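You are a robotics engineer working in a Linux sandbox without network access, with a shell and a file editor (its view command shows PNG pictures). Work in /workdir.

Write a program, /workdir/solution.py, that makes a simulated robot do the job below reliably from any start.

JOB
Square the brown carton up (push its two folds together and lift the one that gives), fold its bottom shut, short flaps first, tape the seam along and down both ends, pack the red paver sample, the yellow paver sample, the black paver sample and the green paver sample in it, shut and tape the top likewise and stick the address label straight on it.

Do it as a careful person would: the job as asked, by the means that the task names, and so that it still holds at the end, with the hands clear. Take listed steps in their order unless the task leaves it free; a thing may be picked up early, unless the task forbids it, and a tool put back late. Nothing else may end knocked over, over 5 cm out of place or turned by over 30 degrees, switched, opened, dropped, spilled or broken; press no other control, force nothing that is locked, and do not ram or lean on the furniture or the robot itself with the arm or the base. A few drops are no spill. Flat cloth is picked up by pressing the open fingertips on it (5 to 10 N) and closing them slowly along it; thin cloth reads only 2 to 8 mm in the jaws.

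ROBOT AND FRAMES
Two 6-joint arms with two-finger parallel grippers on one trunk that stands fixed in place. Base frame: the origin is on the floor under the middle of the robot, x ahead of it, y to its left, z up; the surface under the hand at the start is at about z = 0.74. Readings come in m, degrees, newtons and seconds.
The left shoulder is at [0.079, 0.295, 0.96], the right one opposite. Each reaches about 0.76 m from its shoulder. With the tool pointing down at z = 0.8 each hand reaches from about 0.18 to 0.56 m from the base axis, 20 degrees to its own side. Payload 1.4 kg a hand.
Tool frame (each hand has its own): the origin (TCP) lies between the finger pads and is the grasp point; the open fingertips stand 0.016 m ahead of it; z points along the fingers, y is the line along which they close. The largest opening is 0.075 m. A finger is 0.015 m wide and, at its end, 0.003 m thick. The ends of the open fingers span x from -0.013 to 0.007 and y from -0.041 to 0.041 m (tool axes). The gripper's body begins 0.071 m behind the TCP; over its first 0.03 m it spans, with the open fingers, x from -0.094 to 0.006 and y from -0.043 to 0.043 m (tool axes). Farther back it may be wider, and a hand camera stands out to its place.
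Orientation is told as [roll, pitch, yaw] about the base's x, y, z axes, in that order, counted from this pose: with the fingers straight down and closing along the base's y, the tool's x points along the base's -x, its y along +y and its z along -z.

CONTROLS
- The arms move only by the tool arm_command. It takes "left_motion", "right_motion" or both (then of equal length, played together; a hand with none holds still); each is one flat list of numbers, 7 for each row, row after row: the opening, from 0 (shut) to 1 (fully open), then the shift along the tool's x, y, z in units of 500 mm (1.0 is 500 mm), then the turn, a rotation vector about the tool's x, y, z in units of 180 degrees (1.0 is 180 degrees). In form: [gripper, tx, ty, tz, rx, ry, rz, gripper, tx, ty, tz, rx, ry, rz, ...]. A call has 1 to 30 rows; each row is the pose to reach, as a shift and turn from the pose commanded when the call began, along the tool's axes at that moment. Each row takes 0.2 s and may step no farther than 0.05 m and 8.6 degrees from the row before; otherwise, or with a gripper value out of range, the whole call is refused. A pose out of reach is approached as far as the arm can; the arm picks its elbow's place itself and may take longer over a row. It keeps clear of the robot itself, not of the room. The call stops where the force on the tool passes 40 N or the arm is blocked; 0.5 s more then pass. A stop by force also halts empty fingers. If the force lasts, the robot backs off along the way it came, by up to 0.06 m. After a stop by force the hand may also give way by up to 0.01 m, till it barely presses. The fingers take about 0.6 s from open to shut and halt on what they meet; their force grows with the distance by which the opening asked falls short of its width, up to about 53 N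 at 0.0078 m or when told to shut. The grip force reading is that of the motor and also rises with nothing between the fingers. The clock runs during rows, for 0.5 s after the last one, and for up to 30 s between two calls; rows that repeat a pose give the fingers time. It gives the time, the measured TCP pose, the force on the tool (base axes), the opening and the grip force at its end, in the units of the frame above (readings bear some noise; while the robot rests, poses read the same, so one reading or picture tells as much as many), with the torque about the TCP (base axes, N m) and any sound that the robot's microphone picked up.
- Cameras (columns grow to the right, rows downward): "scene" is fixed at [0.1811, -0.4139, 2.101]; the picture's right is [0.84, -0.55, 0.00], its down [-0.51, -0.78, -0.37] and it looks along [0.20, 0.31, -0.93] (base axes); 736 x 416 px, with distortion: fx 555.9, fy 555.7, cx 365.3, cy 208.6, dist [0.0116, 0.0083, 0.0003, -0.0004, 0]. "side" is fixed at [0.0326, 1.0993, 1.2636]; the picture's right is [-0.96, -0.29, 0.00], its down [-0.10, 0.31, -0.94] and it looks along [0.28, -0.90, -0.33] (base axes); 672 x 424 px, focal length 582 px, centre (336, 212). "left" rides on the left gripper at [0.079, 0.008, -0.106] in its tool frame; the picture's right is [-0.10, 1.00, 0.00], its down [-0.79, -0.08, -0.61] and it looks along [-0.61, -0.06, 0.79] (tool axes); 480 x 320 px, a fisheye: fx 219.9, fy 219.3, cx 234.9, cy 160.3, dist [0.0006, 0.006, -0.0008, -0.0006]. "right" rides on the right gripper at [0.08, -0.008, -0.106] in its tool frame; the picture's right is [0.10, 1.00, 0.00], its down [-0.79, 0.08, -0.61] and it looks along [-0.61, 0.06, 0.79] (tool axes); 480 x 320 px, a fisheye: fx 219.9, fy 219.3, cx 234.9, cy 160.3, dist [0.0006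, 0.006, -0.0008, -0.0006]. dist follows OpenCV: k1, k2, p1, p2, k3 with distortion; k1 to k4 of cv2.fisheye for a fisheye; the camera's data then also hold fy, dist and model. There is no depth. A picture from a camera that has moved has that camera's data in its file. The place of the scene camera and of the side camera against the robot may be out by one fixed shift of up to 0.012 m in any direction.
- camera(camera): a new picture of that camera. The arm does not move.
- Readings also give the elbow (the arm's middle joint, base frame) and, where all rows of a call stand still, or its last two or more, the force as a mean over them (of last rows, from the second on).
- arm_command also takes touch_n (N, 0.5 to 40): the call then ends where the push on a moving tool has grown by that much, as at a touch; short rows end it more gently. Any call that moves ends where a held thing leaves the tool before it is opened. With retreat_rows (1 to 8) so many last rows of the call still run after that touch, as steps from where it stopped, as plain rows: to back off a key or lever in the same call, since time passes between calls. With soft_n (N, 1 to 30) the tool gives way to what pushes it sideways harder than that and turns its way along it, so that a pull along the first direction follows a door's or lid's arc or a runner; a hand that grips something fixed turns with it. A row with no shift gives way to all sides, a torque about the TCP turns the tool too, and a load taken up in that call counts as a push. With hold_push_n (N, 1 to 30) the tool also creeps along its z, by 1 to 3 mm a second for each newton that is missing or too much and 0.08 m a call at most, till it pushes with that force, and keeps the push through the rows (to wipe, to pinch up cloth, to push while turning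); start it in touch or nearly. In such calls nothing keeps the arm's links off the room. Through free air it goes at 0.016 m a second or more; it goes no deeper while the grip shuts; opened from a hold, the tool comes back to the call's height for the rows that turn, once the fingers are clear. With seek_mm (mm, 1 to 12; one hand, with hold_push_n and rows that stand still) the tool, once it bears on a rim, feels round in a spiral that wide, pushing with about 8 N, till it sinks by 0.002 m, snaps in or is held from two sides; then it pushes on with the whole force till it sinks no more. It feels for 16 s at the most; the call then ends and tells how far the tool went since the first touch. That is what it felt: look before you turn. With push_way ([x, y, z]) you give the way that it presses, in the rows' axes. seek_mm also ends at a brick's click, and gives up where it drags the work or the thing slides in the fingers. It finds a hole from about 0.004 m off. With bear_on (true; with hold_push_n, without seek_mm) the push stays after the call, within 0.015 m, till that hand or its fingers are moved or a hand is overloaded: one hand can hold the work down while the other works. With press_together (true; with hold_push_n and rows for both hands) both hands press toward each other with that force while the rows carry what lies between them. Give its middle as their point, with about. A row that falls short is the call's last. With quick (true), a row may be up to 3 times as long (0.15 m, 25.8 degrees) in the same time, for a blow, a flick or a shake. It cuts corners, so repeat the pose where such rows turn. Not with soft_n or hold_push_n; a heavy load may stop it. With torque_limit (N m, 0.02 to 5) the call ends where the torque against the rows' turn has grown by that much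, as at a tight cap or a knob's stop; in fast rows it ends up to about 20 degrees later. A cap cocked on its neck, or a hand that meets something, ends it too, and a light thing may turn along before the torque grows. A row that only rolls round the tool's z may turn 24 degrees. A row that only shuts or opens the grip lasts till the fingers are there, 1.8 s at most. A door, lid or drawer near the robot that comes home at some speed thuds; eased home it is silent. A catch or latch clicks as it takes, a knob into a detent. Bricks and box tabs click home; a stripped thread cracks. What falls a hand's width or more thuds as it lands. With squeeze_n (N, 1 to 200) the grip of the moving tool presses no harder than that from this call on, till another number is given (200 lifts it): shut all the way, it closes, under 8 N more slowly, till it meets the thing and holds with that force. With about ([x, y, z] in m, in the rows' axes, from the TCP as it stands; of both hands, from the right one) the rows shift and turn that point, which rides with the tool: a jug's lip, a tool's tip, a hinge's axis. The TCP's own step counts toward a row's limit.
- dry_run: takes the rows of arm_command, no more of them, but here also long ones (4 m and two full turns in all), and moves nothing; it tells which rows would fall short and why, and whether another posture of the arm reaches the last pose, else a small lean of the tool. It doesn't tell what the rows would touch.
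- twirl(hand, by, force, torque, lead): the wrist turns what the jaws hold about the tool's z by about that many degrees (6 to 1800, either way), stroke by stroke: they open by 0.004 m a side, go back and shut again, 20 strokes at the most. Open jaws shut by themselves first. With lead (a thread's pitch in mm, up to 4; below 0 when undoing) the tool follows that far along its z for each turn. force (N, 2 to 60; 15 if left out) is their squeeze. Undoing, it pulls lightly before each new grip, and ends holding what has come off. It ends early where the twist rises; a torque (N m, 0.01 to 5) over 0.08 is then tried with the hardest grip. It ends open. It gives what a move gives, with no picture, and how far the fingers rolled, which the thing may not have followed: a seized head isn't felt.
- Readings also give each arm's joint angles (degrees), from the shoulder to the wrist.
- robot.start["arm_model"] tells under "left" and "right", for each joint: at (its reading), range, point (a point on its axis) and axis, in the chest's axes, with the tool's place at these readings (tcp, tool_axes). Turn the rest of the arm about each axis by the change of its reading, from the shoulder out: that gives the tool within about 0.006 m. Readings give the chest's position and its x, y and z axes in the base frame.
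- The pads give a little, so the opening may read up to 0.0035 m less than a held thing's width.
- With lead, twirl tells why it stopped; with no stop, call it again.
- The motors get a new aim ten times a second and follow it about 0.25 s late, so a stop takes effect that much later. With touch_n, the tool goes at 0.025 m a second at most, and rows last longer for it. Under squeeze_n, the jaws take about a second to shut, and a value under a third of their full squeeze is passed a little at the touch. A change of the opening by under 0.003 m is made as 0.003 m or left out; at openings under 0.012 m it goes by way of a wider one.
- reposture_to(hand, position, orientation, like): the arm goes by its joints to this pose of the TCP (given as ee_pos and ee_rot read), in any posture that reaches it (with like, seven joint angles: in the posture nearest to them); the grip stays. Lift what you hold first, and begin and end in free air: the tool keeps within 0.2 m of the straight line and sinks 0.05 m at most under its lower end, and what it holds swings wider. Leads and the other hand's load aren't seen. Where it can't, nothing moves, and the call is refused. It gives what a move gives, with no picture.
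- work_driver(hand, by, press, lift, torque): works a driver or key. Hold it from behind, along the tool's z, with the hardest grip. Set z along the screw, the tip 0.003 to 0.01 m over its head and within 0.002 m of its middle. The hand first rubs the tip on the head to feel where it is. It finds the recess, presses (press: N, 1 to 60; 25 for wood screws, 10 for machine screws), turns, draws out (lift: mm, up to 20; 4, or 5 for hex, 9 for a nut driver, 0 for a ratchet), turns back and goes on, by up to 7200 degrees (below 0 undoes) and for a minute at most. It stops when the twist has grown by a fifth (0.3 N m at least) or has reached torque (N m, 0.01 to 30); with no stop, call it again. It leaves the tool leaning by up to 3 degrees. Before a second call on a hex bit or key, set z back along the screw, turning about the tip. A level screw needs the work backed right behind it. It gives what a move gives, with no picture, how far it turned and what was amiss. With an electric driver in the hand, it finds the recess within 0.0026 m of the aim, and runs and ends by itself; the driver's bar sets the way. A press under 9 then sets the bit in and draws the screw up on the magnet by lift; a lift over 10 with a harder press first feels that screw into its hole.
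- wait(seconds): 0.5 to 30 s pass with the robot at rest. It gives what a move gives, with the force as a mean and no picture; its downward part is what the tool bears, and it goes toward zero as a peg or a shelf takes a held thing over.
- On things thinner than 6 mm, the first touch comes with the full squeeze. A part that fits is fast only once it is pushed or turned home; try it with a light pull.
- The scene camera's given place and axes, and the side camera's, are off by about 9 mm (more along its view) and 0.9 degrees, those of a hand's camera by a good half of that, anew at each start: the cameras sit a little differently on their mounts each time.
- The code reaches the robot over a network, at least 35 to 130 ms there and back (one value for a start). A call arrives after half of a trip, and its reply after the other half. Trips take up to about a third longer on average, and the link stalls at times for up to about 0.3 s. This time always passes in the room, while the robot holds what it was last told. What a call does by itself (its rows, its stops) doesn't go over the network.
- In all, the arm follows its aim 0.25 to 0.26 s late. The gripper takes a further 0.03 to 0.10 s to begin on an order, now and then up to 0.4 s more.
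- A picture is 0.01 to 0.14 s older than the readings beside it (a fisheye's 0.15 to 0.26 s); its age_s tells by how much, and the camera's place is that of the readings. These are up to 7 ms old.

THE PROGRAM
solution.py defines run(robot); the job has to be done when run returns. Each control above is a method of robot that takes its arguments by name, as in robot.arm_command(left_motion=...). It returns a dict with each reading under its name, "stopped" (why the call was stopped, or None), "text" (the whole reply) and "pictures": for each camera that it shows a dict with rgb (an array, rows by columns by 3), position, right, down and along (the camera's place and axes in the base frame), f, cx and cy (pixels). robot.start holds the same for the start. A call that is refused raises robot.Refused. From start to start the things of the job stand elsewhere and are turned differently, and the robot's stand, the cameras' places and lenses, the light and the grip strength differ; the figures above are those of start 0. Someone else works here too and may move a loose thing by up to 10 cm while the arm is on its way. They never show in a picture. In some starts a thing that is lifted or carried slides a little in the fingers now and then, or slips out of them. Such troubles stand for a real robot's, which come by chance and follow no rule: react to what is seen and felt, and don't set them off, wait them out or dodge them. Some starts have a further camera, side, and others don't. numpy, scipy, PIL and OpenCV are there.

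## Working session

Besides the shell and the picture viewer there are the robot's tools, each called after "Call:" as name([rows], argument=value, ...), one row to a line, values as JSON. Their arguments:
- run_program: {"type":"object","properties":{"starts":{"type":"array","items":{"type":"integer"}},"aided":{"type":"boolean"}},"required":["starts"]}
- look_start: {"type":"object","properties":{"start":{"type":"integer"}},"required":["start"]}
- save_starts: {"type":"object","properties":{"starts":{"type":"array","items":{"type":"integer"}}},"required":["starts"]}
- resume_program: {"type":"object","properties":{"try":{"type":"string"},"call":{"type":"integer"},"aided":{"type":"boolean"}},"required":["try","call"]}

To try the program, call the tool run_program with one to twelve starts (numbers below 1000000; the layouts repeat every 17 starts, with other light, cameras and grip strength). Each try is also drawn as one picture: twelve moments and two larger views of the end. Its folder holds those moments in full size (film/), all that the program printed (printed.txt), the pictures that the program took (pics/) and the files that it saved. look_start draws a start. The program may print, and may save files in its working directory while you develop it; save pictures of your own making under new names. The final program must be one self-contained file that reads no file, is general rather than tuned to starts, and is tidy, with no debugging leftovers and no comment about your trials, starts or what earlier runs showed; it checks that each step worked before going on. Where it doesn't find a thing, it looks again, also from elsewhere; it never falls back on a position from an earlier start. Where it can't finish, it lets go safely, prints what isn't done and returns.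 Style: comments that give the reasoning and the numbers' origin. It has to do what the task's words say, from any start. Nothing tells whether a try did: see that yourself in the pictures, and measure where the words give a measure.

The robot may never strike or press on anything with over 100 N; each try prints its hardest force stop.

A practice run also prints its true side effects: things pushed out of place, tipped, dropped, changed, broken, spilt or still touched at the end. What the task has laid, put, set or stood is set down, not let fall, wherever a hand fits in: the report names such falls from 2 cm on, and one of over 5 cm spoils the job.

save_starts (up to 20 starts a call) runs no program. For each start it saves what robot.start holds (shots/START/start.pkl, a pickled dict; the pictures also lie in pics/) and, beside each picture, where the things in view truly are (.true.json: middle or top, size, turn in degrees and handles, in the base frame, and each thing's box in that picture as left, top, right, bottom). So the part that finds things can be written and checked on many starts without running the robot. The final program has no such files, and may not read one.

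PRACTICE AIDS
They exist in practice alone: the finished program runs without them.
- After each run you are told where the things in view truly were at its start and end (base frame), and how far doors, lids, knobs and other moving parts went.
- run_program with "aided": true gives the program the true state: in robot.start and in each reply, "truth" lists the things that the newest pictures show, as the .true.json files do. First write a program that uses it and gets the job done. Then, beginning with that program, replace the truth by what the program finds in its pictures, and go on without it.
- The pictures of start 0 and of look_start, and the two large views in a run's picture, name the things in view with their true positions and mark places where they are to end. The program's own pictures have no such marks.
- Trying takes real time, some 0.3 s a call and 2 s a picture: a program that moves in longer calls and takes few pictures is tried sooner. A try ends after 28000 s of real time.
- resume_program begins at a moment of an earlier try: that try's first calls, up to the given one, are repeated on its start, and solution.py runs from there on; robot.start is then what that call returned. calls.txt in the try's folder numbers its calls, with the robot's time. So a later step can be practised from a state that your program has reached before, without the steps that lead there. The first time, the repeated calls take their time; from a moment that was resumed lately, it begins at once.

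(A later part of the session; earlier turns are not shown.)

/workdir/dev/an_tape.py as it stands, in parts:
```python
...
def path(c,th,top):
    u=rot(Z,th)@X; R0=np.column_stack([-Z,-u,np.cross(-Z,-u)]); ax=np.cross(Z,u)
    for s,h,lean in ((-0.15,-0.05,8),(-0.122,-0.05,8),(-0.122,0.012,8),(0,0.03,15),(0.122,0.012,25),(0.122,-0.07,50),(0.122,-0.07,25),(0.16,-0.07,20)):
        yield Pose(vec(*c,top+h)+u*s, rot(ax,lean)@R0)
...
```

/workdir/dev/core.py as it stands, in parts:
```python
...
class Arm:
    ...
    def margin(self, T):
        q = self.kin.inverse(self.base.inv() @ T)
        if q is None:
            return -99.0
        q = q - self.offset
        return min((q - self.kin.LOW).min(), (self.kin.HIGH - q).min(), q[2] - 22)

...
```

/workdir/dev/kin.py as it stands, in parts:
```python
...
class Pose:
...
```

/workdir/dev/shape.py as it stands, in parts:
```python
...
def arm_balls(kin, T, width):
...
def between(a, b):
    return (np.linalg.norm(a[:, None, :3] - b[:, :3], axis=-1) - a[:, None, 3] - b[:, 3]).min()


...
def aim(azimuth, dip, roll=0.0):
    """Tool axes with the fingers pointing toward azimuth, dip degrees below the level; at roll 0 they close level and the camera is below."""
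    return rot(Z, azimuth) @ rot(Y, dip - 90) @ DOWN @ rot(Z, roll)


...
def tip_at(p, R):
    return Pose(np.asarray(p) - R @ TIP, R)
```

```bash
cd /workdir; cat dev/kin.py dev/core.py
```

```text
import numpy as np
from scipy.spatial.transform import Rotation as Rot

X, Y, Z = np.eye(3)
DOWN = np.diag([-1.0, 1.0, -1.0])   # tool axes at roll = pitch = yaw = 0


def vec(*a):
    return np.array(a, float)


def unit(v):
    return np.asarray(v, float) / np.linalg.norm(v)


def rot(axis, deg):
    x, y, z = unit(axis)
    K = np.array([[0, -z, y], [z, 0, -x], [-y, x, 0]])
    a = np.radians(deg)
    return np.eye(3) + np.sin(a) * K + (1 - np.cos(a)) * K @ K


def rotvec(R):
    return Rot.from_matrix(R).as_rotvec()


def from_rotvec(w):
    return Rot.from_rotvec(w).as_matrix()


def rpy_to_R(rpy):
    return Rot.from_euler('xyz', rpy, degrees=True).as_matrix() @ DOWN


def R_to_rpy(R):
    return Rot.from_matrix(R @ DOWN).as_euler('xyz', degrees=True)


def wrap(deg, period=360.0):
    return (deg + period / 2) % period - period / 2


class Pose:
    def __init__(self, p=(0, 0, 0), R=np.eye(3)):
        self.p, self.R = np.array(p, float), np.array(R, float)

    def __matmul__(self, o):
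        if isinstance(o, Pose):
            return Pose(self.p + self.R @ o.p, self.R @ o.R)
        return np.asarray(o, float) @ self.R.T + self.p

    def inv(self):
        return Pose(-self.R.T @ self.p, self.R.T)

    def shifted(self, *d):
        return Pose(self.p + np.ravel(d), self.R)

    def along(self, *d):
        return Pose(self.p + self.R @ np.ravel(d), self.R)

    def turned(self, axis, deg, about=None):
        R = rot(axis, deg)
        c = self.p if about is None else np.asarray(about, float)
        return Pose(c + R @ (self.p - c), R @ self.R)

    def toward(self, o, t):
        return Pose(self.p + t * (o.p - self.p), from_rotvec(t * rotvec(o.R @ self.R.T)) @ self.R)

    def gap(self, o):
        return np.linalg.norm(o.p - self.p), np.degrees(np.linalg.norm(rotvec(o.R @ self.R.T)))

    def __repr__(self):
        return '(%.4f %.4f %.4f | %.1f %.1f %.1f)' % (*self.p, *R_to_rpy(self.R))


class Kinematics:
    """Closed-form model of one arm; the lengths are those of robot.start['arm_model']."""
    SHOULDER, UPPER, FORE, FORE_UP, WRIST, HAND, HAND_X = 0.02, 0.264, 0.245, 0.06, 0.074, 0.1663, 0.044
    LOW = vec(-148, -88, 2, -88, 2, -118)
    HIGH = vec(173, 118, 175, 88, 178, 118)

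    def __init__(self, side):
        self.s = -1.0 if side == 'left' else 1.0    # the left arm's readings are mirrored
        self.base = vec(0.06, -0.3 * self.s, 0.96)

    def frames(self, q):
        """Tool pose, and a point and the axis of every joint."""
        s = self.s
        R1 = rot(Z, s * q[0])
        R2 = R1 @ rot(Y, q[1])
        R3 = R2 @ rot(Y, q[2] - 90)
        R4 = R3 @ rot(Y, q[3])
        R5 = R4 @ rot(Z, -s * (q[4] - 90))
        R6 = R5 @ rot(X, s * q[5]) @ rot(Y, 90)
        p2 = self.base + R1[:, 0] * self.SHOULDER
        p3 = p2 + R2[:, 2] * self.UPPER
        p4 = p3 + R3 @ vec(self.FORE, 0, self.FORE_UP)
        p5 = p4 + R4[:, 0] * self.WRIST
        tool = Pose(p5 + R6 @ vec(self.HAND_X, 0, self.HAND), R6)
        return tool, np.array([self.base, p2, p3, p4, p5, p5]), np.array([s * Z, R1[:, 1], R1[:, 1], R1[:, 1], -s * R4[:, 2], s * R5[:, 0]])

    def forward(self, q):
        return self.frames(q)[0]

    def jacobian(self, q):
        tool, points, axes = self.frames(q)
        return np.vstack([np.cross(axes, tool.p - points).T, axes.T])

    def inverse(self, T):
        """Joint angles (elbow up), or None where the wrist is out of reach; limits are not applied."""
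        s = self.s
        w = T @ vec(-self.HAND_X, 0, -self.HAND) - self.base
        a1 = np.degrees(np.arctan2(w[1], w[0]))
        R1 = rot(Z, a1)
        z = R1.T @ T.R[:, 2]
        a5 = np.degrees(np.arcsin(np.clip(z[1], -1, 1)))
        pitch = np.degrees(np.arctan2(-z[2], z[0]))
        pitch = wrap(pitch - 45) + 45
        R5 = R1 @ rot(Y, pitch) @ rot(Z, a5)
        y = R5.T @ T.R[:, 1]
        a6 = np.degrees(np.arctan2(y[2], y[1]))
        r = np.hypot(w[0], w[1]) - self.SHOULDER - self.WRIST * np.cos(np.radians(pitch))
        h = w[2] + self.WRIST * np.sin(np.radians(pitch))
        fore = np.hypot(self.FORE, self.FORE_UP)
        d = np.hypot(r, h)
        c = (d * d - self.UPPER ** 2 - fore ** 2) / (2 * self.UPPER * fore)
        if abs(c) > 1:
            return None
        bend = np.arccos(c)
        q2 = np.degrees(np.arctan2(r, h) - np.arctan2(fore * np.sin(bend), self.UPPER + fore * c))
        q3 = np.degrees(bend + np.arctan2(self.FORE_UP, self.FORE))
        return vec(s * a1, q2, q3, pitch + 90 - q2 - q3, 90 - s * a5, s * a6)

    def margin(self, T):
        """Degrees to the nearest joint limit or to the stretched elbow (below 0: out of reach)."""
        q = self.inverse(T)
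        if q is None:
            return -99.0
        return min((q - self.LOW).min(), (self.HIGH - q).min(), q[2] - 22)
from reg import *

PARK = vec(-75, 5, 90, 70, 90, 0)
SURVEY = {'left': [[-45, 12, 124, 49, 53, 52], [1, 39, 83, 58, 50, 63], [9, -11, 144, 18, 77, 111], [38, 5, 118, 35, 115, 50], [27, 22, 91, 52, 109, 26], [19, 42, 51, 81, 119, 41], [26, 12, 130, -9, 110, -83], [13, 34, 70, 73, 65, -105], [4, 44, 67, 78, 55, -88]],
          'right': [[-47, 17, 116, 41, 49, 42], [0, 7, 128, 36, 51, 86], [36, 19, 78, 82, 117, 49], [24, 25, 73, 62, 104, 33], [12, 33, 63, 71, 59, -37], [41, 0, 136, 21, 124, -109], [20, 0, 141, -2, 95, -107], [0, 35, 70, 71, 60, -112], [-20, 34, 81, 80, 75, -102]]}
FLEX = vec(0, 0.05, 0.05, 0.27, 0.1, 0.1)
PLAY = vec(0.16, 0.07, 0.07, 0.07, 0.07, 0.07)
DRAG = vec(0.35, 0.7, 0.8, 1.4, 1.2, 1.3)
STIFF = vec(80, 80, 80, 10, 10, 10)
MARKS = np.array([[3.5, -40.1, 15.1], [3.5, 40.1, 15.1], [3.3, -62.3, -70.8], [4.0, 63.4, -63.2]]) / 1000


class Failed(Exception):
    pass


def weight_torque(kin, q, masses):
    T, P, A = kin.frames(q)
    tau = np.zeros(6)
    for j, m, c in masses(T, P):
        d = c - P[:j + 1]
        tau[:j + 1] += 9.81 * m * (A[:j + 1, 1] * d[:, 0] - A[:j + 1, 0] * d[:, 1])
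    return tau


def link_masses(T, P):
    return ((1, 1.2, (P[1] + P[2]) / 2), (2, 0.9, (P[2] + P[3]) / 2), (3, 0.45, (P[3] + P[4]) / 2),
            (4, 0.4, P[4]), (5, 0.7, T @ vec(-0.044, 0, -0.09)))


def pushing(T, force, point):
    T = Pose(T.p, T.R)
    T.bears = (-np.asarray(force, float), point)
    return T


def steps(a, b, v=0.2, w=35):
    d, ang = a.gap(b)
    fa, fb = getattr(a, 'bears', None), getattr(b, 'bears', None)
    point = (fb or fa or (0, 0 * Z))[1]
    fa, fb = (f[0] if f else 0 * Z for f in (fa, fb))
    n = int(max(d / (v * 0.2), ang / (w * 0.2), np.linalg.norm(fb - fa) / 3)) + 1
    return [pushing(a.toward(b, t), -fa - t * (fb - fa), point) for t in np.arange(1, n + 1) / n]


def through(start, poses, v=0.2, w=35):
    out = []
    for T in poses:
        out += steps(out[-1] if out else start, T, v, w)
    return out


class Arm:
    def __init__(self, side, reading):
        self.side, self.kin = side, Kinematics(side)
        self.offset, self.base, self.mount = np.zeros(6), Pose(), None
        self.opening = 1.0
        self.load = (0.0, vec(0, 0, 0))
        self.bias, self.lead = np.zeros(6), np.zeros(6)
        self.read(reading)
        self.cmd = self.motor
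        self.goal = self.at

    def read(self, r):
        s = self.side
        if s + '_ee_pos' in r:
            self.motor = Pose(r[s + '_ee_pos'], rpy_to_R(r[s + '_ee_rot']))
            q = self.kin.inverse(self.motor)
            rough = np.array(r[s + '_joint angles'])[[0, 1, 3, 4, 5, 6]]
            self.q = rough if q is None or np.abs(q - rough).max() > 0.3 else (q + rough) / 2
            self.force, self.torque = np.array(r[s + '_ft_force']), np.array(r[s + '_ft_torque'])
            self.width, self.squeeze = r[s + '_grip_width'], r[s + '_grasp_force']

    def load_torque(self, q, push=None):
        T, P, A = self.kin.frames(q)
        tau = np.zeros(6)
        for force, point in ((-9.81 * self.load[0] * Z, self.load[1]), push or (0 * Z, 0 * Z)):
            tau += (np.cross(T @ point - P, force) * A).sum(1)
        return tau

    def bend(self, q):
        return self.offset + FLEX * (weight_torque(self.kin, q, link_masses) + self.load_torque(q))

    def pose_of(self, q):
        return self.base @ self.kin.forward(q + self.bend(q))

    @property
    def at(self):
        return self.pose_of(self.q)

    def joints_for(self, T):
        q = self.kin.inverse(self.base.inv() @ T)
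        return None if q is None else q - self.bend(q)

    def margin(self, T):
        q = self.kin.inverse(self.base.inv() @ T)
        if q is None:
            return -99.0
        q = q - self.offset
        return min((q - self.kin.LOW).min(), (self.kin.HIGH - q).min(), q[2] - 22)

    def line(self, *poses, v=0.2, w=35):
        return through(self.goal, poses, v, w)

    def swing(self, T, v=0.2, w=35, start=None):
        q0, q1 = self.joints_for(start or self.goal), self.joints_for(T)
        if q1 is None:
            raise Failed('the %s hand cannot reach %s' % (self.side, T))
        P = [self.pose_of(q0 + (q1 - q0) * t) for t in np.linspace(0, 1, 9)]
        d, ang = np.max([a.gap(b) for a, b in zip(P, P[1:])], 0) * 8
        n = int(max(d / (v * 0.2), ang / (w * 0.2))) + 1
        return [self.pose_of(q0 + (q1 - q0) * (i + 1) / n) for i in range(n)]

    def motor_rows(self, path, rest):
        """Poses to command so that the hand truly follows the path."""
        last = self.joints_for(self.goal)
        rows = []
        for T in path + [path[-1]] * rest:
            q = self.joints_for(T)
            if q is None:
                raise Failed('the %s hand cannot reach %s' % (self.side, T))
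            if last is not None:
                self.lead = np.clip(self.lead + 3 * (q - last), -DRAG, DRAG)
            if rest and len(rows) == len(path) + rest - 1:
                self.lead = np.zeros(6)
            last = q
            q = q + self.lead + self.bias - np.degrees(self.load_torque(q, getattr(T, 'bears', None)) / STIFF)
            q = np.clip(q, np.maximum(self.kin.LOW + 0.3, [-999, -999, 17, -999, -999, -999]), self.kin.HIGH - 0.3)
            rows.append(self.kin.forward(q))
        return rows


class Rig:
    def __init__(self, robot):
        self.robot = robot
        self.left, self.right = Arm('left', robot.start), Arm('right', robot.start)
        self.arms = (self.left, self.right)
        self.scene_pose = None

    def call(self, name, **kw):
        r = getattr(self.robot, name)(**kw)
        for a in self.arms:
            a.read(r)
        return r

    def move(self, paths, rest=2, **kw):
        n = max(len(p) for p in paths.values())
        rows = {a: a.motor_rows(list(p) + [p[-1]] * (n - len(p)), rest) for a, p in paths.items()}
        # split any row that steps farther than the controller allows
        fine = {a: [] for a in rows}
        for i in range(n + rest):
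            before = {a: fine[a][-1] if fine[a] else a.cmd for a in rows}
            d, ang = np.max([before[a].gap(rows[a][i]) for a in rows], 0)
            k = int(max(d / 0.048, ang / 8.3)) + 1
            for a in rows:
                fine[a] += [before[a].toward(rows[a][i], (j + 1) / k) for j in range(k)]
        total = len(next(iter(fine.values())))
        size = -(-total // -(-total // 30))
        for i in range(0, total, size):
            motion = {}
            for a, p in fine.items():
                D = [a.cmd.inv() @ T for T in p[i:i + size]]
                motion[a.side + '_motion'] = [float(x) for T in D for x in (a.opening, *(T.p / 0.5), *(rotvec(T.R) / np.pi))]
            r = self.call('arm_command', **motion, **kw)
            if r['stopped']:
                for a in fine:
                    a.cmd, a.goal, a.lead = a.motor, a.at, np.zeros(6)
                return r['stopped']
            for a, p in fine.items():
                a.cmd = p[i:i + size][-1]
        for a, p in paths.items():
            a.goal = p[-1]

    def go(self, arm, *poses, v=0.2, w=35, **kw):
        return self.move({arm: arm.line(*poses, v=v, w=w)}, **kw)

    def jump(self, arm, T, **kw):
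        return self.move({arm: arm.swing(T)}, **kw)

    def grip(self, arm, opening, rows=3, **kw):
        arm.opening = opening
        return self.move({arm: [arm.goal] * rows}, rest=0, **kw)

    def trim(self, *arms, tol=0.0015, tries=2):
        """Take out what friction and load left between the goal and the hand (free air only)."""
        for _ in range(tries):
            off = [a for a in arms if a.at.gap(a.goal)[0] > tol or a.at.gap(a.goal)[1] > 1.0]
            if not off:
                return
            for a in off:
                e = a.joints_for(a.goal) - a.q
                a.lead = np.clip(4 * e, -DRAG, DRAG)
                a.bias += e - np.clip(e, -DRAG, DRAG)
            self.move({a: [a.goal] * 2 for a in off})

    def resync(self, arm):
        T = arm.kin.forward(arm.joints_for(arm.goal) - np.degrees(arm.load_torque(arm.q) / STIFF))
        self.call('reposture_to', hand=arm.side, position=[float(x) for x in T.p], orientation=[float(x) for x in R_to_rpy(T.R)])
        arm.cmd, arm.bias, arm.lead = T, np.zeros(6), np.zeros(6)

    def look(self, camera):
        p = Picture(self.call('camera', camera=camera)['pictures'][camera])
        for a in self.arms:
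            if a.side == camera:
                p.q, p.lag = a.q, np.tanh((a.q - a.kin.inverse(a.cmd)) / 0.3)
                if a.mount is None:
                    a.mount = a.motor.inv() @ p.pose
                p.pose = a.pose_of(a.q + PLAY * p.lag) @ a.mount
        if camera == 'scene' and self.scene_pose:
            p.pose = self.scene_pose
        return p

    def park(self, *arms):
        self.move({a: a.swing(a.pose_of(PARK)) for a in arms or self.arms})


def finger_marks(pictures):
    """Pixels of the two fingertips and the fingers' two outer corners; the hand stays put in its own pictures."""
    g = np.percentile(np.array([p.rgb.max(-1) for p in pictures], np.float32), 85, axis=0)
    g = cv2.resize(g.astype(np.float32), None, fx=4, fy=4, interpolation=cv2.INTER_CUBIC)
    dark, light = np.median(g[1080:1200, 760:1160]), np.median(g[200:400, 500:1400])
    n, lab = cv2.connectedComponents((g < 0.55 * dark + 0.45 * light).astype(np.uint8))
    hand = lab == np.bincount(lab[1080:1200, 760:1160].ravel(), minlength=n)[1:].argmax() + 1
    v, u = np.nonzero(hand[:1100])
    marks = []
    for side, dv, du in ((-1, 1, 0), (1, 1, 0), (-1, 0, 1), (1, 0, 1)):
        half = (u - 940) * side > 0
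        s = (-dv * v + du * side * u)[half]
        top = s > s.max() - 4
        marks.append((u[half][top].mean(), v[half][top].mean()))
    return (np.array(marks) + 0.5) / 4 - 0.5


def level_hit(T, rays, z=TABLE):
    d = rays @ T.R.T
    return (T.p + d * ((z - T.p[2]) / d[:, 2])[:, None])[:, :2]


def calibrate(rig, scene, shots):
    """Fit the scene camera's pose and each arm's joint zeros, base and camera mount to the pictures."""
    grid = Grid()
    ref = texture(scene, grid)[0]
    given = scene.pose
    mounts = {a: a.mount for a in rig.arms}
    marks = {a: shots[a][0].local_rays(finger_marks(shots[a])) for a in rig.arms}
    spread = np.r_[[0.009] * 3, [0.012] * 3, np.tile(np.r_[0.008, 0.015, 0.015, [0.04] * 3, [0.006] * 3, [0.008] * 3, 0.012, 0.012, 0.006, 0.004, 0.006], 2)]

    def apply(z):
        x = z * spread
        for a, y in zip(rig.arms, (x[6:23], x[23:])):
            a.offset, a.mount = np.degrees(y[:6]), nudged(mounts[a], y[6:12])
            a.base = Pose().turned(X, np.degrees(y[15]), a.kin.base).turned(Y, np.degrees(y[16]) - 0.5, a.kin.base).shifted(y[12:15])
        return nudged(given, x[:6])

    def camera_pose(a, p):
        return a.pose_of(p.q + PLAY * p.lag) @ a.mount

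    def misses(z):
        S = apply(z)
        return [level_hit(camera_pose(a, p), rays) - level_hit(S, seen) for a, p, rays, seen in pairs]

    def residual(z):
        out = [m.ravel() / 0.006 for m in misses(z)]
        for a in rig.arms:
            d = a.mount.inv() @ (MARKS if a is rig.right else MARKS[[1, 0, 3, 2]] * [1, -1, 1])
            out.append((d / np.linalg.norm(d, axis=1)[:, None] - marks[a]).ravel() / 0.002)
        return np.concatenate(out + [z])

    z = np.zeros(len(spread))
    for final in (False, True):
        scene.pose = apply(z)
        ref = texture(scene, grid)[0]
        pairs = []
        for a in rig.arms:
            for p in shots[a]:
                found = locate(p, ref, grid, camera_pose(a, p), final)
                if found and len(found[1]) >= 20:
                    pick = np.random.default_rng(0).permutation(len(found[1]))[:60]
                    pairs.append((a, p, p.local_rays(found[1][pick]), scene.local_rays(scene.project(found[2][pick]))))
        for _ in range(3):
            z = least_squares(residual, z, max_nfev=4, loss='soft_l1', f_scale=2.0).x
            rms = np.array([np.sqrt((m ** 2).mean()) for m in misses(z)])
            if rms.max() < 0.003:
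                break
            pairs.pop(rms.argmax())
    rig.scene_pose = scene.pose = apply(z)
    for a in rig.arms:
        a.goal = a.pose_of(a.kin.inverse(a.cmd))
        for p in shots[a]:
            p.pose = camera_pose(a, p)
    return [sum(p[0] is a for p in pairs) for a in rig.arms], rms


def survey(rig):
    rig.park()
    for a in rig.arms:
        rig.resync(a)
    scene = rig.look('scene')
    shots = {a: [] for a in rig.arms}
    for i in range(9):
        rig.move({a: a.swing(a.pose_of(vec(*SURVEY[a.side][i]))) for a in rig.arms})
        for a in rig.arms:
            shots[a].append(rig.look(a.side))
    rig.park()
    return scene, shots, calibrate(rig, scene, shots)
```

```bash
cd /workdir; cat dev/shape.py dev/dbg.py dev/cam.py solution.py
```

```text
from core import *


def hand_balls(width):
    """The hand as balls (x, y, z, radius) in its tool frame."""
    h = width / 2
    finger = [(-0.003, 0.002, 0.012, 0.004), (-0.004, 0.003, -0.005, 0.006), (-0.002, 0.007, -0.03, 0.007), (-0.025, 0.007, -0.03, 0.007),
              (-0.004, 0.013, -0.06, 0.011), (-0.04, 0.012, -0.055, 0.011), (-0.08, 0.013, -0.07, 0.011)]
    balls = [(x, s * (h + y), z, r) for x, y, z, r in finger for s in (-1, 1)]
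    balls += [(x, y, -0.086, 0.015) for x in (-0.009, -0.044, -0.079) for y in (-0.03, 0, 0.03)]
    balls += [(-0.044, 0, -0.125, 0.033), (-0.044, 0, -0.166, 0.042), (0.083, 0, -0.112, 0.02), (0.05, 0, -0.115, 0.01), (0.02, 0, -0.115, 0.012)]
    return np.array(balls)


def placed(T, balls):
    return np.c_[T @ balls[:, :3], balls[:, 3]]


def arm_balls(kin, T, width):
    q = kin.inverse(T)
    if q is None:
        return placed(T, hand_balls(width))
    P = kin.frames(q)[1]
    links = [(*(a + t * (b - a)), 0.042) for a, b in ((P[1], P[2]), (P[2], P[3])) for t in np.linspace(0.15, 1, 6)]
    return np.r_[placed(T, hand_balls(width)), links]


GUN_BALLS = np.array([(0, 0, z, 0.013) for z in (-0.014, 0.014)] + [(-0.105 + 0.03 * np.cos(a), 0.06 + 0.03 * np.sin(a), 0, 0.03) for a in np.arange(8) * np.pi / 4]
                     + [(x, 0.033, 0, 0.018) for x in np.linspace(-0.28, -0.17, 5)] + [(-0.04, 0.018, z, 0.018) for z in (-0.012, 0.012)])


def between(a, b):
    return (np.linalg.norm(a[:, None, :3] - b[:, :3], axis=-1) - a[:, None, 3] - b[:, 3]).min()


def from_block(balls, T, half):
    d = np.abs(T.inv() @ balls[:, :3]) - half
    return np.linalg.norm(np.maximum(d, 0), axis=1) + np.minimum(d.max(1), 0) - balls[:, 3]


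def aim(azimuth, dip, roll=0.0):
    """Tool axes with the fingers pointing toward azimuth, dip degrees below the level; at roll 0 they close level and the camera is below."""
    return rot(Z, azimuth) @ rot(Y, dip - 90) @ DOWN @ rot(Z, roll)


TIP = vec(-0.003, 0, 0.014)


def tip_at(p, R):
    return Pose(np.asarray(p) - R @ TIP, R)
"""Development helpers: logging, picture saving, checkpoints."""
import pickle, time, os, traceback
import cv2, numpy as np
np.set_printoptions(precision=3, suppress=True, linewidth=200)
S = dict(n=0, t=0.0, truth=None, t0=time.time(), npic=0, tag='')
def say(*a):
    with open('log.txt', 'a') as f: print(f"[{S['n']}|{S['t']:.0f}]", *a, file=f)
class Spy:
    def __init__(self, robot):
        self._r = robot; self.start = robot.start; self.Refused = robot.Refused; S['truth'] = robot.start.get('truth')
    def __getattr__(self, name):
        def f(**kw):
            r = getattr(self._r, name)(**kw); S['n'] += 1
            S['t'] = r.get('time_s', S['t']); S['truth'] = r.get('truth', S['truth']); S['last'] = r
            odd = [f'{k}: {v}' for k, v in r.items() if k not in ('text', 'truth', 'pictures', 'time_s', 'taken') and v and not any(w in k for w in ('mean force', 'stops so far', 'stopped in', '_ee_', '_ft_', '_grip_w', '_grasp_f', 'joint', 'elbow', 'chest'))]
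            if odd: say('ODD', name, odd)
            with open('trace.txt', 'a') as g: print(S['n'], name, {k: v for k, v in kw.items() if 'motion' not in k}, r['text'].replace('\n', '; '), file=g)
            for c, p in r.get('pictures', {}).items():
                n = f"p{S['n']:03d}_{S['tag']}_{c}"
                cv2.imwrite(n + '.png', p['rgb'][..., ::-1])
                pickle.dump(({k: v for k, v in p.items() if k != 'rgb'}, S['truth']), open(n + '.pk', 'wb'))
            return r
        return f
def snap(rig, tag, *cams):
    S['tag'] = tag
    out = [rig.look(c) for c in cams or ('scene', 'side')]
    S['tag'] = ''
    return out
def thing(name):
    t = [t for t in S['truth'] or [] if t['name'] == name]
    return t[0] if t else None
def angles():
    return ' '.join(f"{''.join(w[0] for w in t['name'].split()[2:])if 'back b' not in t['name'] else 'Kbf'}={t['now']:.0f}".replace('btf', 'Ktf') for t in sorted(S['truth'] or [], key=lambda t: t['name'][-8:]) if 'now' in t)
def carton():
    t = thing('brown carton'); i = thing('brown carton inside')
    return f"carton {t and (t['centre'], t['yaw'], t['tilt'])} in {i and (i.get('top', i.get('centre')), i['yaw'])} | {angles()}"
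def state(a):
    return f"{a.side[0]} at{a.at} err{((a.at.p - a.goal.p) * 1000).round(1)} {a.at.gap(a.goal)[1]:.1f}d F{a.force.round(0)} w{a.width * 1000:.1f}"
def checkpoint(name, obj):
    rig = obj if hasattr(obj, 'robot') else obj.rig
    r, rig.robot = rig.robot, None
    pickle.dump((S['n'], obj), open(f'ck_{name}.pkl', 'wb')); rig.robot = r
    say('checkpoint', name, 'call', S['n'], 'real', round(time.time() - S['t0']))
def restore(run, name, robot):
    S['n'], obj = pickle.load(open(f'/workdir/runs/{run}/ck_{name}.pkl', 'rb'))
    rig = obj if hasattr(obj, 'robot') else obj.rig
    rig.robot = robot; S['obj'] = obj
    return obj
def guarded(f):
    def run(robot):
        try: f(Spy(robot))
        except Exception:
            say(traceback.format_exc()[-900:]); print(traceback.format_exc()[-200:])
            if 'obj' in S: checkpoint('crash', S['obj'])
        say('end real', round(time.time() - S['t0']))
    return run
def cam_pose(arm, eye, target, free=lambda T: True):
    """A reachable hand pose whose camera sits at eye and sees target in the upper middle of its picture."""
    from kin import Pose, unit, rot, X, Z
    best = None
    z = unit(np.asarray(target) - eye)
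    x0 = unit(np.cross(z, Z + 0.01 * X))
    for a in range(0, 360, 10):
        x = rot(z, a) @ x0
        for tilt in (10, 20):
            C = Pose(eye, np.column_stack([x, np.cross(z, x), z])).turned(x, -tilt)
            T = C @ arm.mount.inv()
            if arm.margin(T) > 2 and free(T):
                s = min(arm.margin(T), 10) - abs(arm.joints_for(T)[5]) * 0.02
                if best is None or s > best[0]: best = s, T

def torques(a):
    """Joint deflection (deg) and joint torque from the reported wrench."""
    q = a.kin.inverse(a.cmd)
    return (a.q - q), a.kin.jacobian(a.q).T @ np.r_[a.force, a.torque]

def wall():
    t = [t['now'] if 'back wall' not in t['name'] else 180 - t['now'] for t in S['truth'] if 'wall' in t['name'] and 'now' in t]
    c = thing('brown carton')
    return t and round(t[0], 1), c and (c['centre'], c['yaw'], c['tilt'])
def truth_blocks(T=None):
    from kin import Pose, rot, Z
    return [(t['name'], Pose(t['centre'], rot(Z, t['yaw'])), np.array(t['size']) / 2) for t in T or S['truth'] if 'size' in t and 'centre' in t and 'carton' not in t['name']]
def clear(arm, T, blocks):
    from shape import arm_balls, from_block
    b = arm_balls(arm.kin, T, arm.opening * 0.075)
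    return min((round(float(from_block(b, P, h).min()), 3), n) for n, P, h in blocks), int(arm.margin(T))
import cv2
from kin import *

TABLE = 0.74


class Picture:
    """A picture with its lens and its pose (x right, y down, z along the view)."""

    def __init__(self, d):
        self.rgb = np.asarray(d['rgb'])
        self.f = vec(d['f'], d.get('fy', d['f']))
        self.c = vec(d['cx'], d['cy'])
        self.fisheye = d.get('model') == 'fisheye'
        self.dist = np.asarray(d.get('dist', np.zeros(5)), float)
        axes = Rot.from_matrix(np.column_stack([d['right'], d['down'], d['along']])).as_matrix()
        self.pose = Pose(d['position'], axes)
        self.size = self.rgb.shape[1::-1]

    def lens(self, P):
        """Pixels of points given in the camera's own frame."""
        x, y, z = P[..., 0], P[..., 1], P[..., 2]
        k = self.dist
        if self.fisheye:
            r = np.hypot(x, y) + 1e-12
            a = np.arctan2(r, z)
            a2 = a * a
            s = a * (1 + a2 * (k[0] + a2 * (k[1] + a2 * (k[2] + a2 * k[3])))) / r
            u, v = x * s, y * s
        else:
            z = np.maximum(z, 1e-3)
            x, y = x / z, y / z
            r2 = np.minimum(x * x + y * y, 1.5)
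            s = 1 + r2 * (k[0] + r2 * (k[1] + r2 * k[4]))
            u = x * s + 2 * k[2] * x * y + k[3] * (r2 + 2 * x * x)
            v = y * s + k[2] * (r2 + 2 * y * y) + 2 * k[3] * x * y
        return np.stack([u, v], -1) * self.f + self.c

    def project(self, P, pose=None):
        pose = pose or self.pose
        return self.lens((np.asarray(P, float) - pose.p) @ pose.R)

    def local_rays(self, uv):
        uv = np.asarray(uv, float)
        want = (uv - self.c) / self.f
        n = want.copy()
        for _ in range(5):
            if self.fisheye:
                a = np.linalg.norm(n, axis=-1, keepdims=True) + 1e-12
                d = np.concatenate([n * np.sin(a) / a, np.cos(a)], -1)
            else:
                d = np.concatenate([n, np.ones_like(n[..., :1])], -1)
            n = n + want - (self.lens(d) - self.c) / self.f
        return d / np.linalg.norm(d, axis=-1, keepdims=True)

    def on_level(self, uv, z, pose=None):
        pose = pose or self.pose
        d = self.local_rays(uv) @ pose.R.T
        return pose.p + d * ((z - pose.p[2]) / d[..., 2])[..., None]

    def sample(self, image, P, pose=None):
        uv = self.project(P, pose).astype(np.float32)
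        return cv2.remap(image, uv[..., 0], uv[..., 1], cv2.INTER_LINEAR)


class Grid:
    """A map of the table: rows run along base x, columns along base y."""

    def __init__(self, step=0.002, x=(0.15, 0.90), y=(-0.80, 0.55)):
        self.step, self.origin = step, vec(x[0], y[0])
        self.xy = np.stack(np.meshgrid(np.arange(*x, step), np.arange(*y, step), indexing='ij'), -1)

    def points(self, z):
        return np.concatenate([self.xy, np.full(self.xy.shape[:2] + (1,), z)], -1)

    def world(self, rc, z):
        xy = self.origin + np.asarray(rc, float) * self.step
        return np.concatenate([xy, np.full(xy.shape[:-1] + (1,), z)], -1)

    def cell(self, P):
        return (np.asarray(P)[..., :2] - self.origin) / self.step
import sys
sys.path.insert(0, '/workdir/dev')
from shape import *
from dbg import *
def body():
    a, b = (thing('brown carton ' + k) for k in ('left wall', 'right wall'))
    if not (a and b): return None
    a, b = a['centre'], b['centre']; d = np.subtract(b, a); c = (np.add(a, b)) / 2
    return Pose((c[0], c[1], 0.74), rot(Z, np.degrees(np.arctan2(d[1], d[0]))))
@guarded
def run(robot):
    rig = restore('016_start9', 'pop', robot); L, R = rig.arms
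    F = Pose((0.41, -0.09, 0.74), rot(Z, -85)); th0 = 32
    l = lambda s, h, f=0: pushing(F @ tip_at(vec(-0.11 + s, 0, h), aim(0, 52, -90)), F.R @ vec(f, 0, -(2 + 0.1 * f if f else 0)), TIP)
    R.opening = 0.8; RV = rot(Y, 18) @ aim(90, 68, 0)
    def vee(th, f=0, out=0.0, up=0.0):
        t = np.radians(th); corner = vec(0.11 + 0.15 * np.cos(t) + 0.003 + out, 0, 0.008 + 0.15 * np.sin(t) + up)
        a = vec(-0.003, 0.031, 0.015); a = a if (RV @ a)[0] < 0 else a * [1, -1, 1]
        return pushing(F @ Pose(corner - vec(0.06, 0, 0) - RV @ a, RV), F.R @ vec(-1.5 if f else 0, 0, -f), TIP)
    rig.go(R, R.goal.shifted(0, 0, 0.06)); rig.go(R, vee(th0, 0, 0.02, 0.05), vee(th0, 0, 0.02, 0.004), vee(th0, 0, 0, 0.004), v=0.08)
    rig.go(R, *[vee(t, 0, 0, 0.002) for t in np.linspace(th0, 88, 6)], vee(92, 6), v=0.08)
    rig.go(L, l(-0.03, 0.004), l(-0.16, 0.17))
    rig.go(R, *[vee(t, 3) for t in np.linspace(100, 148, 6)], v=0.07); snap(rig, 'over', 'right'); say(state(R), wall())
    rig.go(R, vee(135, 1), vee(120, 1), vee(105, 1), vee(92, 0, 0, 0.003), vee(88, 0, 0.02, 0.04), v=0.08)
    rig.jump(R, R.pose_of(vec(-20, -10, 80, 70, 90, 0)))
    snap(rig, 'free', 'left'); say(wall())
    c = thing('brown carton')
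    B0 = Pose((*c['centre'][:2], 0.74), rot(Z, c['yaw'])).along(0.075 * np.cos(np.radians(wall()[0])), 0, 0) if c else Pose((0.413, -0.074, 0.74), rot(Z, -84))
    B1 = Pose((0.43, -0.11, 0.74), rot(Z, -60))
    def hand(ph, pitch, bend=None, lift=0.0):
        a = np.radians(ph); bend = pitch - ph if bend is None else bend
        B = B0.toward(B1, ph / 90).shifted(0, 0, 0.077 * np.cos(a) + 0.123 * np.sin(a) + lift)
        p = rot(X, -ph) @ (vec(-0.035, -0.048, 0.075) + rot(X, -bend) @ vec(0, -0.055, 0))
        return B @ Pose(p, rot(X, -pitch) @ rot(Z, -50) @ aim(90, 0, 90))
    L.opening = 0.8
    T = hand(0, 30, 0, 0.008)
    rig.jump(L, T.along(0, 0, -0.07).shifted(0, 0, 0.03)); rig.go(L, T.along(0, 0, -0.06), T, v=0.1)
    L.opening = 0.3; rig.go(L, hand(0, 30, 18), v=0.05)
    L.opening = 0; rig.go(L, hand(0, 30), v=0.03)
    rig.go(L, hand(15, 42), hand(30, 55, lift=0.005), hand(45, 66, lift=0.01), hand(60, 77, lift=0.01), hand(75, 88, lift=0.015), hand(90, 97, lift=0.025), hand(90, 90, lift=0.008), v=0.1); say(state(L))
    snap(rig, 'down', 'left'); B = body(); say(B, angles())
    checkpoint('stood', rig)
    H = 0.171
    def arc(n, a, R3, r=0.052, w=0.0, off=0.005, f=0.0):
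        d = 0.11 if n % 180 == 0 else 0.075
        P = Pose(R=rot(Z, n)) @ Pose((d, 0, H), rot(Y, -a))
        return pushing(B @ tip_at(P @ vec(off, w, r), R3), B.R @ P.R @ vec(-f, 0, 0), TIP)
    def short(arm, n, R0, R1):
        mix = lambda a: Pose(R=R0).toward(Pose(R=R1), np.clip((a - 60) / 60, 0, 1)).R
        arm.opening = 0
        rig.jump(arm, arc(n, 0, R0, 0.10, off=0.035)); rig.go(arm, arc(n, 0, R0, off=0.03), v=0.1)
        rig.go(arm, *[arc(n, a, mix(a), f=min(a, 60) / 20) for a in range(0, 141, 14)], v=0.06); say(state(arm))
        snap(rig, 'deep', arm.side, 'side'); say(angles(), body())
        rig.go(arm, *[arc(n, a, mix(a)) for a in (120, 100, 80)], arc(n, 70, R0).shifted(0, 0, 0.09), v=0.1)
        snap(rig, 'free', arm.side); say(angles(), body())
    short(R, 0, aim(105, 65, -15), aim(120, 75, -30))
    G = B @ Pose((0.04, -0.075, H + 0.055), rot(X, 12) @ aim(0, 85, 0))
    R.opening = 0.5; rig.go(R, G.along(0, 0, -0.05)); rig.go(R, G, v=0.1); rig.grip(R, 0); say(state(R))
    rig.grip(L, 0.4); rig.go(L, L.goal.along(0, 0, -0.07))
    short(L, 180, aim(0, 55, 0), aim(15, 66, 15))
    snap(rig, 'shorts', 'side', 'scene')
    checkpoint('shorts', rig)
```

```bash
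cd /workdir; cat dev/x_stand.py dev/search.py dev/an_flap.py dev/mont.py; ls runs/024_start9 | head -50; tail -20 runs/024_start9/log.txt; cat runs/026_start9/log.txt
```

```text
import sys
sys.path.insert(0, '/workdir/dev')
from shape import *
from dbg import *
def pose():
    t = {k: thing('brown carton ' + k) for k in ('left wall', 'right wall', 'back wall', 'left top flap', 'left bottom flap')}
    return ' '.join(f"{''.join(w[0] for w in k.split())}{v['centre']}" for k, v in t.items() if v), angles()
@guarded
def run(robot):
    rig = restore('016_start9', 'sq', robot); L, R = rig.arms
    B0 = Pose((0.413, -0.074, 0.74), rot(Z, -84)).along(0.011, 0, 0)
    B1 = Pose((0.43, -0.11, 0.74), rot(Z, -60))
    def hand(ph, pitch, bend=None, lift=0.0):
        a = np.radians(ph); bend = pitch - ph if bend is None else bend
        B = B0.toward(B1, ph / 90).shifted(0, 0, 0.077 * np.cos(a) + 0.123 * np.sin(a) + lift)
        p = rot(X, -ph) @ (vec(-0.035, -0.048, 0.075) + rot(X, -bend) @ vec(0, -0.055, 0))
        return B @ Pose(p, rot(X, -pitch) @ rot(Z, -50) @ aim(90, 0, 90))
    L.opening = 0.8
    T = hand(0, 30, 0, 0.008)
    rig.jump(L, T.along(0, 0, -0.07).shifted(0, 0, 0.03)); rig.go(L, T.along(0, 0, -0.06), T, v=0.1); say(state(L))
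    snap(rig, 'in', 'side', 'left')
    L.opening = 0.3; rig.go(L, hand(0, 30, 18), v=0.05)
    L.opening = 0; rig.go(L, hand(0, 30), v=0.03); say(state(L))
    snap(rig, 'grip', 'side', 'left'); say(pose())
    rig.go(L, hand(15, 42), hand(30, 55, lift=0.005), hand(45, 66, lift=0.01), hand(60, 77, lift=0.01), v=0.1); say(state(L))
    snap(rig, 'mid', 'side', 'left'); say(pose())
    rig.go(L, hand(75, 88, lift=0.015), hand(90, 97, lift=0.025), hand(90, 90, lift=0), v=0.08); say(state(L))
    snap(rig, 'down', 'side', 'left'); say(pose())
    rig.grip(L, 0.4); rig.go(L, L.goal.along(0, 0, -0.08))
    snap(rig, 'free', 'left'); say(pose())
    rig.park(); snap(rig, 'stood'); say(carton())
    checkpoint('stood', rig)
import sys; sys.path.insert(0,'/workdir/dev')
from shape import *
KIN={s:Kinematics(s) for s in ('left','right')}
PLACES=[Pose((0.42,-0.11,0.74),rot(Z,-60)),Pose((0.46,-0.13,0.74),rot(Z,-60))]
def plate(side,a,H):
    "flap block: side in +x,-x,+y,-y"
    n=dict(r=0,l=180,f=90,n=-90)[side]; d,w=(0.11,0.072) if side in 'rl' else (0.075,0.11)
    T=Pose(R=rot(Z,n))@Pose((d,0,H),rot(Y,-a))
    return T.along(0,0,0.0375),vec(0.002,w,0.0375)
def walls(H): return [(Pose((x,y,H/2)),vec(0.002 if x else 0.11,0.002 if y else 0.075,H/2)) for x,y in ((0.11,0),(-0.11,0),(0,0.075),(0,-0.075))]
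def search(side,case,width=0.0,Hs=(0.171,0.10),places=PLACES,azs=range(-180,180,15),dips=(35,45,55,65,75,85),rolls=range(-180,180,30),need=0.004,top=5,point=TIP):
    "case(H) -> list of (tip point, blocks) in the box frame"
    hb=hand_balls(width); hb=hb[hb[:,2]<-0.02]; res=[]
    for az in azs:
      for dip in dips:
        for roll in rolls:
            R=aim(az,dip,roll); cl=1
            Ts=[]
            for H in Hs:
                for p,blocks in case(H):
                    T=Pose(p-R@point,R); Ts.append(T); b=placed(T,hb)
                    cl=min([cl,(b[:,2]-b[:,3]).min()]+[from_block(b,P,h).min() for P,h in blocks])
                    if cl<need: break
                if cl<need: break
            if cl<need: continue
            m=99
            for B in places:
                for T in Ts:
                    m=min(m,KIN[side].margin(B@T))
                    if m<0: break
                if m<0: break
            if m>0: res.append((round(min(m/20,cl/0.012),2),az,dip,roll,int(m),round(float(cl)*1000)))
    return [tuple(float(x) if i==0 else x for i,x in enumerate(r)) for r in sorted(res,reverse=True)[:top]]
from search import *
P=[Pose((0.42,-0.11,0.74),rot(Z,-70)),Pose((0.46,-0.14,0.74),rot(Z,-70))]
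def arc(side,a,H,r=0.05,w=0.0):
    T,_=plate(side,a,H); return T@vec(0.004,w,r-0.0375)
for arm,s,k in (('left','l',1),('right','r',-1)):
    other=(Pose((k*0.48,0,0.3)),vec(0.5,0.5,0.5))
    print(arm,search(arm,lambda H:[(arc(s,a,H),[plate('f',0,H),plate('n',0,H),other,plate(s,max(a,8),H)]+walls(H)) for a in (0,45,90,125)],places=P,azs=range(-180,180,15),dips=(40,45,50,55,60,65),rolls=range(-180,180,15),need=0.0))
for arm,s,k in (('left','f',1),('right','n',-1)):
    n=unit(vec(k,-k*0.7,0)); other=(Pose(n*0.485+vec(0,0,0.3),rot(Z,np.degrees(np.arctan2(n[1],n[0])))),vec(0.5,0.5,0.5))
    print(arm,search(arm,lambda H:[(arc(s,a,H,r=0.04,w=0.01),[other,plate(s,max(a,12),H)]) for a in (0,45,90)],places=P,azs=range(-180,180,15),dips=(35,45,55,65),rolls=range(-180,180,30),need=0.0))
#!/usr/bin/env python3
"""mont.py out cols scale files... (file may be name:x0,y0,x1,y1)"""
import sys, cv2, numpy as np, os
out, cols, sc = sys.argv[1], int(sys.argv[2]), float(sys.argv[3])
ims = []
for f in sys.argv[4:]:
    n, _, c = f.partition(':')
    a = cv2.imread(n)
    if c:
        x0, y0, x1, y1 = map(int, c.split(',')); a = a[y0:y1, x0:x1]
    a = cv2.resize(a, None, fx=sc, fy=sc, interpolation=cv2.INTER_CUBIC if sc > 1 else cv2.INTER_AREA)
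    cv2.putText(a, os.path.basename(n)[:-4], (3, 13), cv2.FONT_HERSHEY_SIMPLEX, 0.45, (0, 255, 255), 1, cv2.LINE_AA)
    ims.append(a)
H = max(i.shape[0] for i in ims); W = max(i.shape[1] for i in ims)
rows = -(-len(ims) // cols)
m = np.zeros((H * rows, W * cols, 3), np.uint8)
for j, i in enumerate(ims):
    m[(j // cols) * H:(j // cols) * H + i.shape[0], (j % cols) * W:(j % cols) * W + i.shape[1]] = i
cv2.imwrite(out, m)
calls.txt
ck_stood.pkl
film
film.png
log.txt
p092_in_side.pk
p092_in_side.png
p093_in_left.pk
p093_in_left.png
p096_grip_side.pk
p096_grip_side.png
p097_grip_left.pk
p097_grip_left.png
p099_mid_side.pk
p099_mid_side.png
p100_mid_left.pk
p100_mid_left.png
p102_down_side.pk
p102_down_side.png
p103_down_left.pk
p103_down_left.png
p106_free_left.pk
p106_free_left.png
p108_stood_scene.pk
p108_stood_scene.png
p109_stood_side.pk
p109_stood_side.png
pics
printed.txt
solution.py
trace.txt
[91|151] l at(0.3071 -0.0613 0.9008 | 69.7 -22.1 -130.4) err[-1.  -0.4  0.8] 0.7d F[-1.  2.  1.] w59.3
[95|154] l at(0.3157 -0.0652 0.9274 | 71.7 -21.2 -132.1) err[ 0.4 -5.   7.9] 2.7d F[ 1. -2. -0.] w2.7
[97|154] ('lw[0.407, 0.026, 0.821] rw[0.42, -0.197, 0.82] bw[0.421, -0.106, 0.894] ltf[0.489, 0.031, 0.814] lbf[0.325, 0.022, 0.828]', 'bw=106 lw=74 rw=74 Kbf=-22 lbf=0 rbf=-0 fbf=0 Ktf=0 ltf=0 rtf=-0')
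[98|158] l at(0.4367 -0.0539 1.0226 | 18.9 -47.2 -81.9) err[-1.4  4.6 -5.1] 1.3d F[-2.  2. -2.] w2.6
[100|158] ('lw[0.368, 0.015, 0.885] rw[0.452, -0.192, 0.882] bw[0.481, -0.082, 0.912] ltf[0.397, 0.028, 0.809] lbf[0.339, 0.002, 0.961]', 'bw=106 lw=74 rw=74 Kbf=-10 lbf=0 fbf=0 rbf=-0 Ktf=0 ltf=0')
[101|160] l at(0.4788 -0.0415 0.9792 | 0.4 -50.8 -60.3) err[ 1.3  0.7 13.2] 0.9d F[ 2. -1.  6.] w2.6
[103|160] ('lw[0.368, -0.003, 0.864] rw[0.48, -0.197, 0.864] bw[0.498, -0.081, 0.864] ltf[0.368, -0.003, 0.782] lbf[0.368, -0.003, 0.946]', 'bw=106 lw=74 rw=74 Kbf=0 lbf=0 fbf=0 rbf=-0 Ktf=0 ltf=0')
[106|164] ('lw[0.368, -0.003, 0.864] rw[0.48, -0.197, 0.864] bw[0.498, -0.081, 0.864] ltf[0.368, -0.003, 0.782] lbf[0.368, -0.003, 0.946]', 'bw=106 lw=74 rw=74 lbf=0 Kbf=-5 fbf=0 rbf=-0 ltf=0 Ktf=0')
[109|170] carton ([0.349, -0.119, 0.864], -60.0, 90) in ([0.416, -0.08, 0.906], -60.0) | 
[109|170] checkpoint stood call 109 real 81
[109|170] end real 81
[76|128] r at(0.4162 -0.0460 0.8573 | 21.6 -25.6 -3.9) err[18.2  4.1 27.3] 5.2d F[-3. -4. 12.] w60.5 (135.0, ([0.428, -0.044, 0.742], -82.0, 0))
[79|135] (81.6, ([0.417, -0.049, 0.742], -83.0, 0))
[84|150] l at(0.4803 -0.0411 0.9825 | 0.8 -50.6 -60.3) err[2.8 1.1 8.5] 0.8d F[ 2. -0.  4.] w2.6
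[85|150] (0.4360 -0.1145 0.7400 | 180.0 0.0 120.1) bw=109 lw=71 rw=71 Kbf=0 lbf=0 fbf=0 rbf=-0 Ktf=0 ltf=0
[85|150] checkpoint stood call 85 real 182
[88|161] ODD arm_command ['stopped: stopped in row 25 (right hand): the force on the tool passed its limit at 40 N (the readings are from after the stop); the commanded pose is now the measured one']
[88|161] r at(0.5128 -0.2018 0.9369 | -20.1 -11.3 90.6) err[0. 0. 0.] 0.0d F[ 1. -0.  2.] w0.0
[90|161] bw=145 lw=35 rw=35 rbf=4 Kbf=-2 fbf=0 lbf=0 rtf=-3 Ktf=5 (0.4410 -0.0685 0.7400 | 180.0 0.0 122.7)
[92|165] bw=116 lw=64 rw=64 Kbf=-2 rbf=1 lbf=0 fbf=0 Ktf=2 ltf=0 (0.4345 -0.1055 0.7400 | 180.0 0.0 122.6)
[95|173] r at(0.3873 -0.1868 0.9651 | 10.9 -5.6 -60.3) err[-3.9 -0.1 -0.9] 1.4d F[0. 1. 1.] w0.0
[100|184] l at(0.4028 -0.0417 0.9141 | 6.0 -25.3 -57.2) err[ 8.7  3.5 28.1] 4.4d F[2. 0. 8.] w0.0
[102|184] bw=126 lw=54 rw=54 fbf=-2 lbf=7 Kbf=-5 rbf=1 ltf=0 ftf=-1 (0.4640 -0.1685 0.7400 | 180.0 0.0 132.3)
[104|188] bw=128 lw=52 rw=52 fbf=-0 lbf=1 Kbf=-5 rbf=1 ftf=-1 ltf=0 (0.4685 -0.1775 0.7400 | 180.0 0.0 132.8)
[106|188] checkpoint shorts call 106 real 303
[106|188] end real 303
```

View /workdir/start0/pics/000_scene.png

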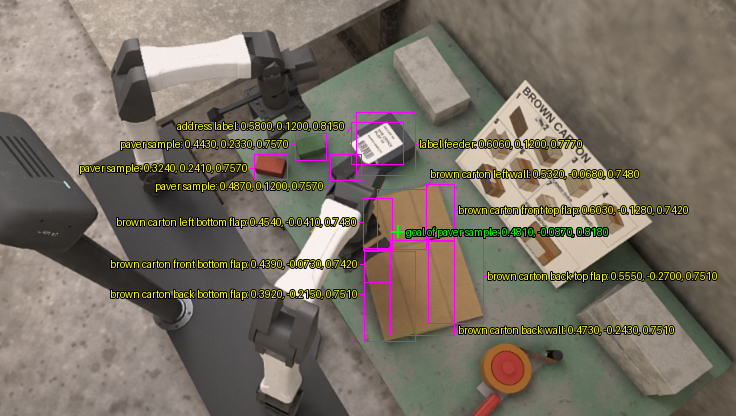

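```bash
cd /workdir; cat > /tmp/chk.py <<'E'
import sys; sys.path.insert(0,'/workdir/dev')
from shape import *
import pickle
n,rig=pickle.load(open('/workdir/runs/024_start9/ck_stood.pkl','rb')); L,R=rig.arms
B=Pose((0.424,-0.10,0.74),rot(Z,-60)); H=0.171
def arc(n,a,R3,r=0.05,w=0,off=0.005):
    d=0.11 if n%180==0 else 0.075
    P=Pose(R=rot(Z,n))@Pose((d,0,H),rot(Y,-a))
    return B@tip_at(P@vec(off,w,r),R3)
for RL in (aim(0,55,0),aim(15,55,15),aim(10,60,10)):
  for RR in (aim(135,55,15),aim(135,50,30),aim(125,55,15),aim(120,60,0)):
    print([ (int(L.margin(arc(180,a,RL))),int(R.margin(arc(0,a,RR))),int(1000*between(arm_balls(L.kin,arc(180,a,RL),0),arm_balls(R.kin,arc(0,a,RR),0)))) for a in (-30,0,45,90,125,135)])
E
python /tmp/chk.py
```

```text
[(51, 19, 225), (48, 21, 177), (49, 29, 103), (55, 38, 68), (61, 44, 80), (63, 45, 90)]
[(51, 21, 248), (48, 23, 199), (49, 32, 126), (55, 42, 90), (61, 47, 102), (63, 48, 112)]
[(51, 29, 225), (48, 30, 177), (49, 37, 103), (55, 46, 68), (61, 52, 80), (63, 53, 90)]
[(51, 29, 204), (48, 29, 155), (49, 35, 82), (55, 44, 47), (61, 50, 59), (63, 51, 68)]
[(53, 19, 223), (50, 21, 174), (50, 29, 101), (56, 38, 65), (63, 44, 77), (65, 45, 87)]
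[(53, 21, 246), (50, 23, 198), (50, 32, 124), (56, 42, 88), (63, 47, 100), (65, 48, 110)]
[(53, 29, 223), (50, 30, 174), (50, 37, 101), (56, 46, 65), (63, 52, 77), (65, 53, 87)]
[(53, 29, 202), (50, 29, 153), (50, 35, 80), (56, 44, 44), (63, 50, 56), (65, 51, 66)]
[(45, 19, 214), (42, 21, 166), (42, 29, 93), (47, 38, 57), (54, 44, 69), (56, 45, 79)]
[(45, 21, 238), (42, 23, 189), (42, 32, 116), (47, 42, 80), (54, 47, 92), (56, 48, 102)]
[(45, 29, 215), (42, 30, 166), (42, 37, 93), (47, 46, 57), (54, 52, 69), (56, 53, 79)]
[(45, 29, 193), (42, 29, 145), (42, 35, 72), (47, 44, 36), (54, 50, 48), (56, 51, 58)]
```

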